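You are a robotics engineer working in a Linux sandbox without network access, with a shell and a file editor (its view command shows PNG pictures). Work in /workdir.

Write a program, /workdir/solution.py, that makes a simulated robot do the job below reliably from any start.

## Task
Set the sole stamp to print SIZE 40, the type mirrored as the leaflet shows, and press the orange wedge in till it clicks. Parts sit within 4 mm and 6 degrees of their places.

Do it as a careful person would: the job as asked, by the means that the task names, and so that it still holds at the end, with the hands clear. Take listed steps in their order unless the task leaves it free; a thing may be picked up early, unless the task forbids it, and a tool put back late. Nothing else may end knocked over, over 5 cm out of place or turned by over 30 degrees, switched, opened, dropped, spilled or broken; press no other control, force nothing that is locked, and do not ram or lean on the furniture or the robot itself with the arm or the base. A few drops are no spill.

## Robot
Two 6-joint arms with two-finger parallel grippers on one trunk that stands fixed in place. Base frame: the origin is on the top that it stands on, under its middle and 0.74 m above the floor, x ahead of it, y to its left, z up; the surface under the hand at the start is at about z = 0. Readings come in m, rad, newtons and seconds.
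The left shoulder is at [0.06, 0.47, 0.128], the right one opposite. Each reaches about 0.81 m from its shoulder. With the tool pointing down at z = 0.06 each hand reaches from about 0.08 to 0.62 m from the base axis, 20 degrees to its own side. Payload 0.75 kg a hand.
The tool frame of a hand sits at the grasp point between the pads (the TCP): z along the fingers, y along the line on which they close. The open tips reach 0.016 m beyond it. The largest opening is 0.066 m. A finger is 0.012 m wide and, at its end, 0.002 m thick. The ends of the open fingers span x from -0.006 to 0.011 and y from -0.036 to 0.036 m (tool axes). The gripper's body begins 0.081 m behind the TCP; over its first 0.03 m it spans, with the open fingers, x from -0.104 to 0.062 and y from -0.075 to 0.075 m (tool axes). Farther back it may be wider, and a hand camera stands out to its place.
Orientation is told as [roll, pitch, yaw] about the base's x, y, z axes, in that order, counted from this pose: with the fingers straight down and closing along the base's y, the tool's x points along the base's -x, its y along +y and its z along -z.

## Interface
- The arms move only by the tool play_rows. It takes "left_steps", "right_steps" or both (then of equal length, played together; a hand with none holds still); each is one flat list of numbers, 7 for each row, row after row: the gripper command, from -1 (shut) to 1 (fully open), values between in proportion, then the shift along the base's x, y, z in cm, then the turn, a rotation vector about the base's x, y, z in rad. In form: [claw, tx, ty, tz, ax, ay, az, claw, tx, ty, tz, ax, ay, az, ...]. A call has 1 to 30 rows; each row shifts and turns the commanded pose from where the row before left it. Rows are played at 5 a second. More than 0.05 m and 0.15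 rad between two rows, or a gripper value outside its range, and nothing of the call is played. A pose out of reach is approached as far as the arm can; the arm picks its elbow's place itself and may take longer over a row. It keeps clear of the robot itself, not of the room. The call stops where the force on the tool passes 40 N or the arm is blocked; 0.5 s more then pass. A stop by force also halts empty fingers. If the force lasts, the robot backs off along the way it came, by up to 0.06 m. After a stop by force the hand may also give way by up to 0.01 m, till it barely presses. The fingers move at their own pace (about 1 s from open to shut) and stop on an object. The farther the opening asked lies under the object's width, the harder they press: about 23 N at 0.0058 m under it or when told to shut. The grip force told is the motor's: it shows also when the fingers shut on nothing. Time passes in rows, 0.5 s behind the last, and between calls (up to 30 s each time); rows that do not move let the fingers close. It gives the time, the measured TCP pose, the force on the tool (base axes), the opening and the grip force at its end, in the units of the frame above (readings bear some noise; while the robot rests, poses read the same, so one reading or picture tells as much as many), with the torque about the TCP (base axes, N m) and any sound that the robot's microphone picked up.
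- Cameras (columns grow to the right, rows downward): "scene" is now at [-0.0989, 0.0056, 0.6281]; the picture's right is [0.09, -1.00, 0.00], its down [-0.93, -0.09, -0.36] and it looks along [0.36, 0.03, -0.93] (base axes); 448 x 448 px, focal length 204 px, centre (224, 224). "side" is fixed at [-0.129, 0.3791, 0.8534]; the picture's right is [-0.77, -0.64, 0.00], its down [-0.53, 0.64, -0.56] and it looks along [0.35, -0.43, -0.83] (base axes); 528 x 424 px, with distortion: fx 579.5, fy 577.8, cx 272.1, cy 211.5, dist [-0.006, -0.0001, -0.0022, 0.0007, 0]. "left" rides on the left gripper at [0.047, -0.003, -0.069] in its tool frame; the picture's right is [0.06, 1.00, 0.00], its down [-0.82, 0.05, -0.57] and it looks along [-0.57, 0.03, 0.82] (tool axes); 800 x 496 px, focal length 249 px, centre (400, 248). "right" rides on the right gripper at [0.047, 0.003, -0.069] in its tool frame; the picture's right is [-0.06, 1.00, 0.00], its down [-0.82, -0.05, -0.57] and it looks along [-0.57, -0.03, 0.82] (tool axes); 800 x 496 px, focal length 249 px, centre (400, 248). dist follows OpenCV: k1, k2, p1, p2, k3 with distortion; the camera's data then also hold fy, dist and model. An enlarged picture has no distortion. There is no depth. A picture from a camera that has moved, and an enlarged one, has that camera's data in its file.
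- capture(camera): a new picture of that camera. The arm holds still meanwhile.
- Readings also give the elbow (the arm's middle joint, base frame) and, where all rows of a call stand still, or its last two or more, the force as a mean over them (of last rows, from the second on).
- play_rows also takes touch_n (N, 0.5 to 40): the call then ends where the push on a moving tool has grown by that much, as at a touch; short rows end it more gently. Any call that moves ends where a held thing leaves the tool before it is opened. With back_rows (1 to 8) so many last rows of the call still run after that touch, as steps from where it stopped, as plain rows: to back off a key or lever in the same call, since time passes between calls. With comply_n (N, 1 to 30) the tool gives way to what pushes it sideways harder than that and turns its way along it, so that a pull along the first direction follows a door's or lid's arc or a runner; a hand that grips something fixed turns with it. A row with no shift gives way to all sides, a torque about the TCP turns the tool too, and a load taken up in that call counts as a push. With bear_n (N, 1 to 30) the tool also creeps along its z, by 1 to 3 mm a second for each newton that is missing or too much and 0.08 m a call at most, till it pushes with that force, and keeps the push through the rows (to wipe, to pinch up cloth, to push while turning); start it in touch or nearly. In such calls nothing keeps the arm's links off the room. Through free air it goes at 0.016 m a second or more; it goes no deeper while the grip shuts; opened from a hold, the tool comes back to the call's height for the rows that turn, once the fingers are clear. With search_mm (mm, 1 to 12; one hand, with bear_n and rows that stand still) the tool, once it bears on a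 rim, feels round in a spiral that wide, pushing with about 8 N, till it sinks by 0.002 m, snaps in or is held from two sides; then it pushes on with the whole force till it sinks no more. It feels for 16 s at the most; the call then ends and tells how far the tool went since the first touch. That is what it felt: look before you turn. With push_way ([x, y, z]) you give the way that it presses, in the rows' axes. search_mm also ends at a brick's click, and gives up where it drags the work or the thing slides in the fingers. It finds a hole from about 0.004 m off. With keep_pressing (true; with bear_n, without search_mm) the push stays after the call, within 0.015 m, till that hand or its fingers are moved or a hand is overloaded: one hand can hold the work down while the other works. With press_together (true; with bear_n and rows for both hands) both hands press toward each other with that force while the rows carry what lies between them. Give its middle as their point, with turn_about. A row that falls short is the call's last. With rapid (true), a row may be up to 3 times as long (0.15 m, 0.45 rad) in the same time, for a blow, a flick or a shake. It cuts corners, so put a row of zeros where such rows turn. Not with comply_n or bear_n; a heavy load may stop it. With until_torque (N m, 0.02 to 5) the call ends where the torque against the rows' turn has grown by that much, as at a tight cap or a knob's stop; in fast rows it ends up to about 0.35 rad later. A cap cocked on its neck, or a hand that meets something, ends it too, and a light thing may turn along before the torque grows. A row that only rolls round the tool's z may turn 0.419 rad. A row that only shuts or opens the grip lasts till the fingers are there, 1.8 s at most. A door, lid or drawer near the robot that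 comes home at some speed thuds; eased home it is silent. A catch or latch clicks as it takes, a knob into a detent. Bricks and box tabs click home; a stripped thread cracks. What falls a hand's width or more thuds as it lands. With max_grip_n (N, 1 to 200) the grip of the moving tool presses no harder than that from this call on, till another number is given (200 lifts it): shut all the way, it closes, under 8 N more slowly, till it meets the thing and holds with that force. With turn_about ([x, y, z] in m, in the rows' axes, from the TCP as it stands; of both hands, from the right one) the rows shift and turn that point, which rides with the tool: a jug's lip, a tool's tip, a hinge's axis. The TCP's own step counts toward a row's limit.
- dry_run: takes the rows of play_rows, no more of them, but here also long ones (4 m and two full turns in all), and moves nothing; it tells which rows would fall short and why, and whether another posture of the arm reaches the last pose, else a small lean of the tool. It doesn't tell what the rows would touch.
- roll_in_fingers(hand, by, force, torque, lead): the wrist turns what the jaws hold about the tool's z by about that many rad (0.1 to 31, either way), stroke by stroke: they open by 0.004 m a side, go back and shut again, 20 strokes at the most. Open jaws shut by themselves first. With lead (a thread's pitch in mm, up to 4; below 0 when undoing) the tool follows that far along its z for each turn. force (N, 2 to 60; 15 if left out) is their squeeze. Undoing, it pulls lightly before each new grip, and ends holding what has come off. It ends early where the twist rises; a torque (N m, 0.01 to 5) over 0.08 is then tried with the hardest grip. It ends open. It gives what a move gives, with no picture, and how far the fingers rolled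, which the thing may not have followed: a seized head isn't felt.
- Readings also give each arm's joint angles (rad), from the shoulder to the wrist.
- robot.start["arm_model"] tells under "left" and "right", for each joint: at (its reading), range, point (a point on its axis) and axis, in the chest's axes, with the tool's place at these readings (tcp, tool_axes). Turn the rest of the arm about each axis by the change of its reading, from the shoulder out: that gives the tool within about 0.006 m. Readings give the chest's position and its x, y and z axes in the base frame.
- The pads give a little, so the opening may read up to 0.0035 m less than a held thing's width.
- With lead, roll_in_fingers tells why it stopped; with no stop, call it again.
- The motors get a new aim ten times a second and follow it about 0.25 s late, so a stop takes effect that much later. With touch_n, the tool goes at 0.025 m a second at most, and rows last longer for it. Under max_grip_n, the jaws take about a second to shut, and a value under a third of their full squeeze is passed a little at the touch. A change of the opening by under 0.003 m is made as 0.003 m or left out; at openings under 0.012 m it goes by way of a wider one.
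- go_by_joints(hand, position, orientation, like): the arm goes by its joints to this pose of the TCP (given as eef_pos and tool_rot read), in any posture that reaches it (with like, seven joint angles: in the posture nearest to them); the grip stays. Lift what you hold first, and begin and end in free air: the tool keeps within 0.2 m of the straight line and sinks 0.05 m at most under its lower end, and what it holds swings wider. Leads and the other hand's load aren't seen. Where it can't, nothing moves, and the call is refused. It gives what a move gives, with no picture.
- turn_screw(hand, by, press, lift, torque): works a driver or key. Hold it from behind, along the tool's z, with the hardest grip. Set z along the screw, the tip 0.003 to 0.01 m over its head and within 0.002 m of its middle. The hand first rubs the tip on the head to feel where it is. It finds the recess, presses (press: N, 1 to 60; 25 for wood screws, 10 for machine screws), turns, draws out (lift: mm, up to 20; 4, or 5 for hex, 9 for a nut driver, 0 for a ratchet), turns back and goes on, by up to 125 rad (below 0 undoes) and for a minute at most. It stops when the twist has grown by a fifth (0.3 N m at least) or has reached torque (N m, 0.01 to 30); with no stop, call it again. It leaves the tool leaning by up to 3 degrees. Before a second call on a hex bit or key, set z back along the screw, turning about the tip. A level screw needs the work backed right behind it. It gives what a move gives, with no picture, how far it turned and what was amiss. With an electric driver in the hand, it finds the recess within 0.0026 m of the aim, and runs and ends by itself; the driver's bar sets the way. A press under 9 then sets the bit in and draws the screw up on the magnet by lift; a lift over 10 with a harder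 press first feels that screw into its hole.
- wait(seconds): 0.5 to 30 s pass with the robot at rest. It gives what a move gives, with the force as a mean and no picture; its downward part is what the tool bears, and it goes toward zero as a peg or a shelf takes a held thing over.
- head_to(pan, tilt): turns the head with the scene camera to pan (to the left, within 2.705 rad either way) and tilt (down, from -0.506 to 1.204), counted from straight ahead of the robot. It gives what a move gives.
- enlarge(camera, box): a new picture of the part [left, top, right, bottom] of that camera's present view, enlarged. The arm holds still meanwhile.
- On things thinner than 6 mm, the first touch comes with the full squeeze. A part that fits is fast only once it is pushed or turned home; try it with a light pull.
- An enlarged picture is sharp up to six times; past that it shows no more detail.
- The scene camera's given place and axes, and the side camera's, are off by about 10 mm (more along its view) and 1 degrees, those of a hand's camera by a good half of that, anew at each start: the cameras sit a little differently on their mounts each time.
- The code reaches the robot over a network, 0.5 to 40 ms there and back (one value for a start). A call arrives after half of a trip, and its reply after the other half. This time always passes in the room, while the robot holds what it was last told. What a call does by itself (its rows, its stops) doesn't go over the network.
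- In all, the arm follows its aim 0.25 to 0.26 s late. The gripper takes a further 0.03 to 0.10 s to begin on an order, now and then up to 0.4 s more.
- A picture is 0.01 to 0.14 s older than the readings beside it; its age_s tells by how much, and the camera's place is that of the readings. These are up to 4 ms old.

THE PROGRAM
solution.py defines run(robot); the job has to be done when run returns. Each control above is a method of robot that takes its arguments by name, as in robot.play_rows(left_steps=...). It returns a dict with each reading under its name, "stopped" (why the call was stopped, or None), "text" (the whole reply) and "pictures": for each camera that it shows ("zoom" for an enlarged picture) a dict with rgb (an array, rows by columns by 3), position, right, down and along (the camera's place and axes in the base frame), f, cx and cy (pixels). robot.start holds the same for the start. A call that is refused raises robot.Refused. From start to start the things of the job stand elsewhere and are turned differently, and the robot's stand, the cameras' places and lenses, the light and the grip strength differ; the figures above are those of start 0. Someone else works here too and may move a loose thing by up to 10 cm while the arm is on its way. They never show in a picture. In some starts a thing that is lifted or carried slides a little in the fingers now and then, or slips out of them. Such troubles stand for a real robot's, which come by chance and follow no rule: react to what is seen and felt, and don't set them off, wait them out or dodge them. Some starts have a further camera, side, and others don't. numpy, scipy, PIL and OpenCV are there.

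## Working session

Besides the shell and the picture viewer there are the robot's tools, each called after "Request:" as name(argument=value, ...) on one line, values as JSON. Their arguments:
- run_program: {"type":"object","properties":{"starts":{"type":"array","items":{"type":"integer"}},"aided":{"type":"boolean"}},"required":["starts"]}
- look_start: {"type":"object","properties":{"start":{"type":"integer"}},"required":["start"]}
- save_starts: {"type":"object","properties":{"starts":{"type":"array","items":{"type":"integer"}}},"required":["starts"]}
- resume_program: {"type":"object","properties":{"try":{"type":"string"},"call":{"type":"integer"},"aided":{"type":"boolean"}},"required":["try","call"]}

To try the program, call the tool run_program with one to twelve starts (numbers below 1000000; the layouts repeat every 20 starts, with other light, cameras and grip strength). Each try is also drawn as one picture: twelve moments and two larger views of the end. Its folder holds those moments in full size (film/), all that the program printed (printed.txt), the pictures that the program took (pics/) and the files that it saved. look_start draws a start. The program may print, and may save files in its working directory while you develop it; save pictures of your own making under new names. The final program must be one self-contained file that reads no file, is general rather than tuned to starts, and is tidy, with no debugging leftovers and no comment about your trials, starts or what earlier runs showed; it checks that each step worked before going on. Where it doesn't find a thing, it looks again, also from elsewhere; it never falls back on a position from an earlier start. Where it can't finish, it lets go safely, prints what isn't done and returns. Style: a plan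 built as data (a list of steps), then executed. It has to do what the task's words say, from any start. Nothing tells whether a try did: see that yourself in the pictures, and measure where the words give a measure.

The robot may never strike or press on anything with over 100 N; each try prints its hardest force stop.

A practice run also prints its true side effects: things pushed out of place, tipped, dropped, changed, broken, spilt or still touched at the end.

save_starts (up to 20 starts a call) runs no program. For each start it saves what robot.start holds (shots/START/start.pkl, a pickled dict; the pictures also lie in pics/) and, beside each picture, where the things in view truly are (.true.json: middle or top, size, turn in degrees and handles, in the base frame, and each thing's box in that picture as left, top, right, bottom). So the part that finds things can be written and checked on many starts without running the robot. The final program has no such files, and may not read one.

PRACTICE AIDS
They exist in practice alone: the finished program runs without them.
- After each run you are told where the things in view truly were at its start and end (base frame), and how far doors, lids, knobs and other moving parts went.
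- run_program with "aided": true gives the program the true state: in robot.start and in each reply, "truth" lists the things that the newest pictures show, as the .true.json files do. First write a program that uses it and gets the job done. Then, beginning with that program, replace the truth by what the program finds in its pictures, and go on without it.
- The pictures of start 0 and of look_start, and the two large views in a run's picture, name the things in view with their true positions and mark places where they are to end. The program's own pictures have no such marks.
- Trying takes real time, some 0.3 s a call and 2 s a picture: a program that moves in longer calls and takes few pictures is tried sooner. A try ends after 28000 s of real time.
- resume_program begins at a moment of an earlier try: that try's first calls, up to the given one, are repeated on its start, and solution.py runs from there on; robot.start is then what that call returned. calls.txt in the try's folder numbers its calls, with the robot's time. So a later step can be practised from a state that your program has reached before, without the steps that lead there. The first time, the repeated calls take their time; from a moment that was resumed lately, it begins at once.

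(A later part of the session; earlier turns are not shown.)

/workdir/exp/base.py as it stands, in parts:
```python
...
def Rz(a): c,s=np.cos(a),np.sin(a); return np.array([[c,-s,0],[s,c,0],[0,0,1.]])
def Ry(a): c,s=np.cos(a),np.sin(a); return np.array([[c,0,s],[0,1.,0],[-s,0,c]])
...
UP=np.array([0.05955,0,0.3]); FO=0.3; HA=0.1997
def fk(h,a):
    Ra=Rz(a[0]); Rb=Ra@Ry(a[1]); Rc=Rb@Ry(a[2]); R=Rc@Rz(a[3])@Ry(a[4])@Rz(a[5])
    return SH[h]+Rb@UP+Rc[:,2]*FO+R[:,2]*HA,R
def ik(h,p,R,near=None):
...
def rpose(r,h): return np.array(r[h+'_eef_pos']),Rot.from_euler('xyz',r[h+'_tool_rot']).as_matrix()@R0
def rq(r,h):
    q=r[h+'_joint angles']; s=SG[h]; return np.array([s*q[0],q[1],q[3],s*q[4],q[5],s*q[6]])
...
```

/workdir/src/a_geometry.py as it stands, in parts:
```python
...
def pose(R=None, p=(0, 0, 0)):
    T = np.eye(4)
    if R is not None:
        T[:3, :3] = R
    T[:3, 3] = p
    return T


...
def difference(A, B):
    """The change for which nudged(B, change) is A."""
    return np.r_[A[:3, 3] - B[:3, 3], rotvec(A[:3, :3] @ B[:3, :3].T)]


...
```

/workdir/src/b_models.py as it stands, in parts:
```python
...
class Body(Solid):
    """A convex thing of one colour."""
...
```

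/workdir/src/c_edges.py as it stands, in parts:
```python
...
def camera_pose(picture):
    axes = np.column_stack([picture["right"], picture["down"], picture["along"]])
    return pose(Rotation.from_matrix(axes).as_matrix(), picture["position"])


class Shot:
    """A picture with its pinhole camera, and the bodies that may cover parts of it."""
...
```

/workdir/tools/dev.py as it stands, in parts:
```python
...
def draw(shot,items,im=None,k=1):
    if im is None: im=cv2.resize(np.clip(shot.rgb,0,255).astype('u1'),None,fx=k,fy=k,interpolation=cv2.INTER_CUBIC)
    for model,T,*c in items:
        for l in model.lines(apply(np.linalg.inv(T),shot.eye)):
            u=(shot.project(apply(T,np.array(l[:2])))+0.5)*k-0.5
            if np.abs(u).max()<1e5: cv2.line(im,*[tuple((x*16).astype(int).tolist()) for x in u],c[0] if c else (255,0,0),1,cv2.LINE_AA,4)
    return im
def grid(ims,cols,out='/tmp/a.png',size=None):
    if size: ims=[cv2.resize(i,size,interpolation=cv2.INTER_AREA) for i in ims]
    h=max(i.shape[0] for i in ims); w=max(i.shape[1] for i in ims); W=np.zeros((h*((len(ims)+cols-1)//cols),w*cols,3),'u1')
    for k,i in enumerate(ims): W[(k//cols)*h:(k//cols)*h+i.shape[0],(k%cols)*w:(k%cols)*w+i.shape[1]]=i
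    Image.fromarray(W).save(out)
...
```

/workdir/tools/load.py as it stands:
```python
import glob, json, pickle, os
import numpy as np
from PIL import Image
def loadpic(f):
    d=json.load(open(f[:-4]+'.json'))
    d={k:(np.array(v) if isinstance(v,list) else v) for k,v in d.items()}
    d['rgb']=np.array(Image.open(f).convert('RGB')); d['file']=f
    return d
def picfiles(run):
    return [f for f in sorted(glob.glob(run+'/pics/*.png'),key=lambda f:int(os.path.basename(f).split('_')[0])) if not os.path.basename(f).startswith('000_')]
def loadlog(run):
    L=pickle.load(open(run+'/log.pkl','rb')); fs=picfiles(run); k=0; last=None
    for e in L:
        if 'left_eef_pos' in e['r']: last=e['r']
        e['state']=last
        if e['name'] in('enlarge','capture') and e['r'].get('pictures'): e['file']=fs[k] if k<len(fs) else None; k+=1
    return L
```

```bash
cd /workdir
python3 - <<'E'
exec(open('/workdir/tools/dev.py').read())
exec(open('/workdir/exp/base.py').read())
def T_(pr): return pose(pr[1],pr[0])
for run in ('runs/005_start0','runs/005_start5'):
  L=loadlog(run)
  for hand in('right','left'):
    st=L[0]['r']; p=st['pictures'][hand]; M0=inv(T_(rpose(st,hand)))@camera_pose(p); print(hand,M0[:3,3]*1000)
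    n=0
    for e in L:
        if e['tag']=='holder' and e['kw']['camera']==hand:
            T=T_(rpose(e['state'],hand)); C=camera_pose(e['r']['pictures']['zoom'])
            n+=1
            if n%3==0: print('  ',1000*difference(C,T@M0), 1000*difference(T_(fk(hand,rq(e['state'],hand))),T))
print({k:v for k,v in e['r'].items() if k not in('truth','pictures')})
e=[e for e in L if e['name']=='enlarge'][0]; print({k:v for k,v in e['r'].items() if k!='truth'})
E
grep -v " 0 \[" layouts.txt | grep -v " 90 \[" | grep -v "^---"
```

```text
right [ 46.95   2.81 -68.8 ]
   [ 0.11 -0.02 -0.01 -0.84 -0.67  0.83] [-0.3   0.23  0.42  1.54  0.81 -0.22]
   [ 0.2  -0.05 -0.02 -0.05  0.67  0.31] [ 0.02 -0.12 -0.49 -1.34  2.8  -0.35]
   [ 0.17 -0.12 -0.17  0.69  0.5   0.79] [ 0.08 -0.2  -0.16 -1.64  0.02  0.62]
   [ 0.23 -0.33  0.14 -0.71  1.99  1.27] [ 0.02 -0.22  0.7  -0.07 -1.34  1.29]
left [ 47.21  -3.04 -67.99]
   [-0.6  -0.61  0.37 -1.13  1.68  0.21] [0.36 0.27 0.27 2.03 0.08 0.97]
   [-0.55 -0.19  0.17 -2.18 -0.14 -0.28] [ 0.29  0.05  0.49 -1.28 -0.08 -0.95]
   [-0.44  0.37  0.24 -1.54 -0.71  0.08] [ 0.12  0.68 -0.03  1.34  0.19 -0.79]
   [-0.46 -0.11  0.33  1.93 -0.46  0.09] [-0.29 -0.26 -0.19  0.8   1.25 -1.43]
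right [ 46.8    3.26 -68.8 ]
   [-0.14  0.35 -0.13  0.12 -0.61 -0.61] [-0.45  0.53 -0.43 -0.59  1.31  0.29]
   [ 0.29  0.06 -0.38  1.   -0.88  1.03] [-0.45  0.53  0.06  0.98  0.49  2.58]
   [ 0.3  -0.02  0.11 -0.38  0.65  0.43] [-0.42 -0.11  0.48 -1.28 -0.74  1.79]
   [ 0.2   0.54 -0.13 -1.12  0.47 -0.41] [-0.35  0.23  0.05 -0.03 -1.28  0.8 ]
left [ 46.69  -3.49 -68.12]
   [ 0.83 -1.09  0.09 -0.4  -1.04  1.24] [-0.12  0.04  0.28 -0.47  0.07 -1.03]
   [ 0.75 -0.46 -0.3   0.47 -0.19  0.6 ] [ 0.3   0.18 -0.51  1.54 -0.93 -2.03]
   [ 0.35 -0.04 -0.04 -1.07  0.51  0.62] [-0.5  -0.27 -0.25  0.28  1.8  -2.6 ]
   [-0.24 -0.2   0.11  0.43  0.7   1.04] [-0.1  -0.26 -0.13  0.16  0.14 -1.45]
{'stopped': None, 'text': "clock: 208.0\nleft_eef_pos: [0.1994, 0.3467, 0.2574]\nleft_tool_rot: [-0.005, -0.014, -0.004]\nleft_ft_force: [1.8, -3.9, 3.9]\nleft_ft_torque: [0.06, -0.01, 0.1]\nleft_finger_gap: 0.0657\nleft_grip_force: 0.1\nleft_joint angles: [0.728, -0.574, 0.0, 1.995, -0.005, 1.709, 0.724]\nleft_elbow: [-0.0243, 0.545, 0.412]\nright_eef_pos: [0.1985, -0.3538, 0.254]\nright_tool_rot: [0.005, -0.003, 0.0]\nright_ft_force: [-0.1, 0.4, 0.1]\nright_ft_torque: [-0.03, -0.03, -0.01]\nright_finger_gap: 0.066\nright_grip_force: 0.0\nright_joint angles: [0.696, -0.59, 0.0, 2.016, 0.002, 1.71, 0.696]\nright_elbow: [-0.03, -0.5452, 0.4111]\nleft joints allow a turn about the tool's z of: [3.665, -2.269]\nchest position: [-0.0001, -0.0001, 0.128]\nchest axes: [[1.0, 0.0, 0.0], [0.0, 1.0, 0.0], [0.0, 0.0, 1.0]]\nhead pan, tilt: [0.099, 0.97]", 'clock': 208.0, 'left_eef_pos': [0.1994, 0.3467, 0.2574], 'left_tool_rot': [-0.005, -0.014, -0.004], 'left_ft_force': [1.8, -3.9, 3.9], 'left_ft_torque': [0.06, -0.01, 0.1], 'left_finger_gap': 0.0657, 'left_grip_force': 0.1, 'left_joint angles': [0.728,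 -0.574, 0.0, 1.995, -0.005, 1.709, 0.724], 'left_elbow': [-0.0243, 0.545, 0.412], 'right_eef_pos': [0.1985, -0.3538, 0.254], 'right_tool_rot': [0.005, -0.003, 0.0], 'right_ft_force': [-0.1, 0.4, 0.1], 'right_ft_torque': [-0.03, -0.03, -0.01], 'right_finger_gap': 0.066, 'right_grip_force': 0.0, 'right_joint angles': [0.696, -0.59, 0.0, 2.016, 0.002, 1.71, 0.696], 'right_elbow': [-0.03, -0.5452, 0.4111], "left joints allow a turn about the tool's z of": [3.665, -2.269], 'chest position': [-0.0001, -0.0001, 0.128], 'chest axes': [[1.0, 0.0, 0.0], [0.0, 1.0, 0.0], [0.0, 0.0, 1.0]], 'head pan, tilt': [0.099, 0.97]}
{'stopped': None, 'text': '3.33 times; it has an f, cx and cy of its own', '3.33 times; it has an f, cx and cy of its own': '', 'pictures': {'zoom': {'position': array([ 0.15, -0.35,  0.33]), 'right': array([0.06, 1.  , 0.  ]), 'down': array([ 0.82, -0.05,  0.58]), 'along': array([ 0.58, -0.03, -0.82]), 'f': 829.2, 'cx': 400.0, 'cy': 392.8, 'age_s': 0.033}}}
  lock wedge           [0.142, 0.226, 0.014] [0.016, 0.022, 0.034] -180.0 109 [0.0, 0.027] 
  lock wedge           [0.314, 0.356, 0.011] [0.016, 0.022, 0.034] 7.0 68 [-0.003, 0.025] 
  lock wedge           [0.239, 0.255, 0.012] [0.016, 0.022, 0.034] -180.0 68 [-0.003, 0.027] 
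  lock wedge           [0.332, 0.069, 0.011] [0.016, 0.022, 0.034] -34.0 70 [-0.003, 0.024] 
  lock wedge           [0.265, 0.117, 0.012] [0.016, 0.022, 0.034] -90.0 71 [-0.003, 0.026] 
  lock wedge           [0.285, 0.174, 0.011] [0.016, 0.022, 0.034] -6.0 69 [-0.003, 0.024] 
  lock wedge           [0.237, 0.211, 0.012] [0.016, 0.022, 0.034] -180.0 73 [-0.003, 0.027] 
```

```bash
cd /workdir; cat > /tmp/an.py <<'E'
exec(open('/workdir/tools/dev.py').read())
exec(open('/workdir/exp/base.py').read())
def T_(pr): return pose(pr[1],pr[0])
def feats(a):
    u=UP[2]*np.sin(a[1])+UP[0]*np.cos(a[1]); f=FO*np.sin(a[1]+a[2])
    R=Ry(a[1]+a[2])@Rz(a[3])@Ry(a[4])@Rz(a[5]); hd=R[:,2]*0.08-R[:,0]*0.0
    tq=np.cross(hd,-Z); ax3=Ry(a[1]+a[2])[:,2]; ax4=(Ry(a[1]+a[2])@Rz(a[3]))[:,1]
    tx=np.cross(R[:,0],-Z)
    return np.array([0,1.6*u+1.3*f+hd[0],1.3*f+hd[0],tq@ax3,tq@ax4,0]),np.array([0,0,0,tx@ax3,tx@ax4,tx@R[:,2]])
for run in ('runs/005_start0','runs/005_start5','runs/006_start0','runs/006_start1','runs/006_start4','runs/006_start11'):
  L=loadlog(run)
  for hand in('right','left'):
    D=[];prev=None
    for e in L:
        if e['name']=='start': prev=ik(hand,*rpose(e['r'],hand),rq(e['r'],hand))
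        if e['name']=='play_rows' and hand+'_steps' in e['kw']:
            q=ik(hand,*rpose(e['r'],hand),rq(e['r'],hand)); d=q-prev; prev=q
            if np.abs(d).max()>0.05: D.append((q,e['qc'][hand],np.sign(d)*(np.abs(d)>0.04)))
    def res(x):
        out=[]
        for q,qc,s in D:
            p,R=fk(hand,qc); c=ik(hand,p+x[:3],R@rot(x[3:6]),qc); g,gx=feats(q)
            out.append((c-q+g*np.r_[0,x[6:10],0]+gx*x[16]-s*x[10:16])*(s!=0))
        return np.array(out)
    s=least_squares(lambda x:np.r_[res(x).ravel()/0.003,x[:3]/0.01,x[3:6]/0.02],np.zeros(17),loss='soft_l1')
    x=s.x*1000; print(run[5:],hand,len(D),'off',x[:6].round(0),'K',x[6:10].round(0),x[16].round(1),'slack',x[10:16].round(1),'rms',(1000*res(s.x).std(axis=0)).round(1))
E
python3 /tmp/an.py | sed 's/  */ /g'
```

```text
Traceback (most recent call last):
  File "/tmp/an.py", line 25, in <module>
    s=least_squares(lambda x:np.r_[res(x).ravel()/0.003,x[:3]/0.01,x[3:6]/0.02],np.zeros(17),loss='soft_l1')
  File "/tmp/an.py", line 25, in <lambda>
    s=least_squares(lambda x:np.r_[res(x).ravel()/0.003,x[:3]/0.01,x[3:6]/0.02],np.zeros(17),loss='soft_l1')
                                   ~~~^^^
  File "/tmp/an.py", line 23, in res
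    out.append((c-q+g*np.r_[0,x[6:10],0]+gx*x[16]-s*x[10:16])*(s!=0))
                ~^~
TypeError: unsupported operand type(s) for -: 'NoneType' and 'float'
```

```bash
cd /workdir; sed -i 's/if np.abs(d).max()>0.05:/if np.abs(d).max()>0.05 and q[2]>0.75:/' /tmp/an.py; sed -i 's/def res(x):/if len(D)<8: continue\n    def res(x):/' /tmp/an.py; python3 /tmp/an.py 2>&1 | sed 's/  */ /g' | tail -12
```

```text
 return np.atleast_1d(self.fun(x))
 ~~~~~~~~^^^
 return self.f(x, *self.args, **self.kwargs)
 ~~~~~~^^^^^^^^^^^^^^^^^^^^^^^^^^^^^^
 File "/tmp/an.py", line 26, in <lambda>
 s=least_squares(lambda x:np.r_[res(x).ravel()/0.003,x[:3]/0.01,x[3:6]/0.02],np.zeros(17),loss='soft_l1')
 ~~~^^^
 File "/tmp/an.py", line 24, in res
 out.append((c-q+g*np.r_[0,x[6:10],0]+gx*x[16]-s*x[10:16])*(s!=0))
 ~^~
TypeError: unsupported operand type(s) for -: 'NoneType' and 'float'
```

```bash
cd /workdir; python3 - <<'E'
s=open('/tmp/an.py').read()
s=s.replace("c=ik(hand,p+x[:3],R@rot(x[3:6]),qc); g,gx=feats(q)","c=qc+np.linalg.solve(J(hand,qc),np.r_[x[:3],R@x[3:6]]); g,gx=feats(q)")
s=s.replace("def feats(a):","import functools\n@functools.cache\ndef J_(h,q):\n    q=np.array(q); T=T_(fk(h,q)); return np.array([difference(T_(fk(h,q+1e-5*e)),T)/1e-5 for e in np.eye(6)]).T\ndef J(h,q): return J_(h,tuple(q))\ndef feats(a):")
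open('/tmp/an.py','w').write(s)
E
python3 /tmp/an.py 2>&1 | sed 's/  */ /g' | tail -12
```

```text
005_start0 right 14 off [ -2. -2. 10. -20. -7. 1.] K [ 33. 20. 266. -24.] 3.0 slack [ 4.4 12.3 9.1 1.3 2.4 3.8] rms [1.7 3. 6.5 1.3 4.7 2.8]
005_start0 left 19 off [ -1. 2. 8. 17. -17. -0.] K [ 43. -1. 120. 99.] -4.9 slack [ 4.6 14.2 6.7 1.4 1.3 6.7] rms [2.2 2.3 4.5 0.6 2.9 2.5]
005_start5 right 19 off [ -2. -1. 8. -19. -12. -4.] K [ 28. 26. 124. 40.] 1.3 slack [ 3. 12.3 10.5 2.4 2.9 4.5] rms [6.5 3.1 6.2 1.9 5.1 6.9]
005_start5 left 17 off [ -1. 1. 9. 15. -17. 1.] K [ 40. 12. 175. -55.] -0.2 slack [ 4.6 10.7 6.1 1. 1. 9. ] rms [ 5. 5.3 12.2 1. 7.8 3.5]
006_start0 right 14 off [ 0. -2. 6. -19. -14. 0.] K [ 19. 0. -35902. -5680.] -11.7 slack [ 5.2 8.6 9.8 -7560.6 4. 10.6] rms [3.2 1.9 2.1 0. 2.4 2.2]
006_start0 left 14 off [ -0. 1. 3. 16. -13. 0.] K [ 24. -4. 23402. -4090.] -8.2 slack [ 5.1 11. 10.7 8477.6 5.5 6.9] rms [2.1 1.6 3.5 0. 1.9 2.6]
006_start1 right 14 off [ -1. 0. 6. -23. -17. 2.] K [ 38. 1. 11038. 3728.] -11.3 slack [ 6.4 10.8 11.5 4217.4 6.8 9.1] rms [2.8 2.6 1.2 0. 1.4 3.8]
006_start1 left 14 off [ 1. -0. 11. 18. -14. 1.] K [ 18. 34. 28172. 5971.] 1.9 slack [ 3.9 5.4 7. 11339. -5.8 7.4] rms [2.2 1.5 4.3 0. 2. 3.4]
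006_start4 right 14 off [ -0. 1. 9. -23. -13. 0.] K [ 29. 19. 692. 343.] -2.5 slack [ 3.4 10.2 9.5 175.2 3.3 5.9] rms [3.4 0.9 1.6 0. 1.8 3. ]
006_start4 left 14 off [ -1. -1. 8. 21. -15. 1.] K [ 31. 29. -1425. -3242.] 2.0 slack [ 6.2 6.8 4.8 848.8 0.3 5.3] rms [2.6 1.8 1.7 0. 0.9 3.4]
006_start11 right 14 off [ -0. -1. 6. -11. -18. 3.] K [ 35. 21. -20906. 12766.] 3.4 slack [ 5.5 6.7 8.6 10586.4 0.4 7.5] rms [1.3 3.2 2.5 0. 0.4 4.6]
006_start11 left 14 off [ 1. 2. 13. 19. -14. 2.] K [ 31. 19. -13768. -2889.] -1.1 slack [ 3.8 9.6 8.1 203. 2.4 9.5] rms [3. 0.9 2.8 0. 2.7 4.3]
```

```bash
cd /workdir
python3 - <<'E'
import pickle,numpy as np
for s in (0,7,13):
    st=pickle.load(open(f'/workdir/shots/{s}/start.pkl','rb'))
    if s==0:
        for k,v in st['arm_model']['left'].items(): print(k,v)
        print([k for k in st if k not in('pictures',)])
    print(st['chest position'],st['left_eef_pos'],st['right_eef_pos'],st['left_tool_rot'],st['right_tool_rot'],[j['point'] for j in st['arm_model']['right']['joints'][:2]] if 'joints' in st['arm_model']['right'] else '')
E
python3 - <<'E'
exec(open('/workdir/tools/dev.py').read())
H=pickle.load(open('runs/005_start5/hfit.pkl','rb')); ims=[]
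for h in [h for h in H if h['tag']=='holder'][1:28:7]:
    sh=Shot(loadpic(h['file']),h['C']); sh.rgb=255*(sh.rgb/255)**0.6
    ims.append(draw(sh,[(HOLDER,h['Th']),(Body(HOLDER.tab.corners,None),h['Th'],(0,255,0))]+[(Body(s.corners,None),h['Th'],(0,255,255)) for s in HOLDER.screws]))
grid(ims,2)
E
```

```text
at [0.85713, -0.00192, 0.0, 1.36153, 0.00105, 1.80118, 0.85469]
range [[-3.05433, 3.05433], [-1.81514, 1.22173], [0.0, 0.0], [0.03491, 3.10669], [-3.05433, 3.05433], [-1.8326, 2.19911], [-3.05433, 3.05433]]
point [[0.06, 0.47, -0.048], [0.06, 0.47, 0.0], [0.06, 0.47, 0.0], [0.0986, 0.4254, 0.3001], [0.2266, 0.2776, 0.3421], [0.2906, 0.2037, 0.363], [0.2892, 0.2051, 0.2583]]
axis [[0.0, 0.0, -1.0], [0.756, 0.6546, 0.0], [0.0, 0.0, 0.0], [0.756, 0.6546, 0.0], [-0.6401, 0.7392, -0.2096], [0.7561, 0.6544, -0.0011], [0.0133, -0.0138, 0.9998]]
slides [False, False, False, False, False, False, False]
tcp [0.288, 0.2064, 0.1633]
tool_axes [[-0.9999, 0.0019, 0.0126], [0.0021, 0.9999, 0.0138], [-0.0125, 0.0138, -0.9998]]
['stopped', 'text', 'clock', 'left_eef_pos', 'left_tool_rot', 'left_ft_force', 'left_ft_torque', 'left_finger_gap', 'left_grip_force', 'left_joint angles', 'left_elbow', 'right_eef_pos', 'right_tool_rot', 'right_ft_force', 'right_ft_torque', 'right_finger_gap', 'right_grip_force', 'right_joint angles', 'right_elbow', 'chest position', 'chest axes', 'head pan, tilt', 'arm_model']
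[-0.0, 0.0, 0.128] [0.2877, 0.2065, 0.2914] [0.2791, -0.0702, 0.2644] [0.014, 0.012, -0.002] [-0.019, 0.01, 0.009] 
[-0.0001, 0.0, 0.1277] [0.3045, 0.1796, 0.2666] [0.3457, -0.0636, 0.2167] [0.014, 0.014, -0.005] [-0.019, 0.014, 0.009] 
[0.0, 0.0, 0.1279] [0.2985, 0.1904, 0.2631] [0.342, -0.0805, 0.217] [0.016, 0.014, -0.003] [-0.017, 0.014, 0.011] 
```

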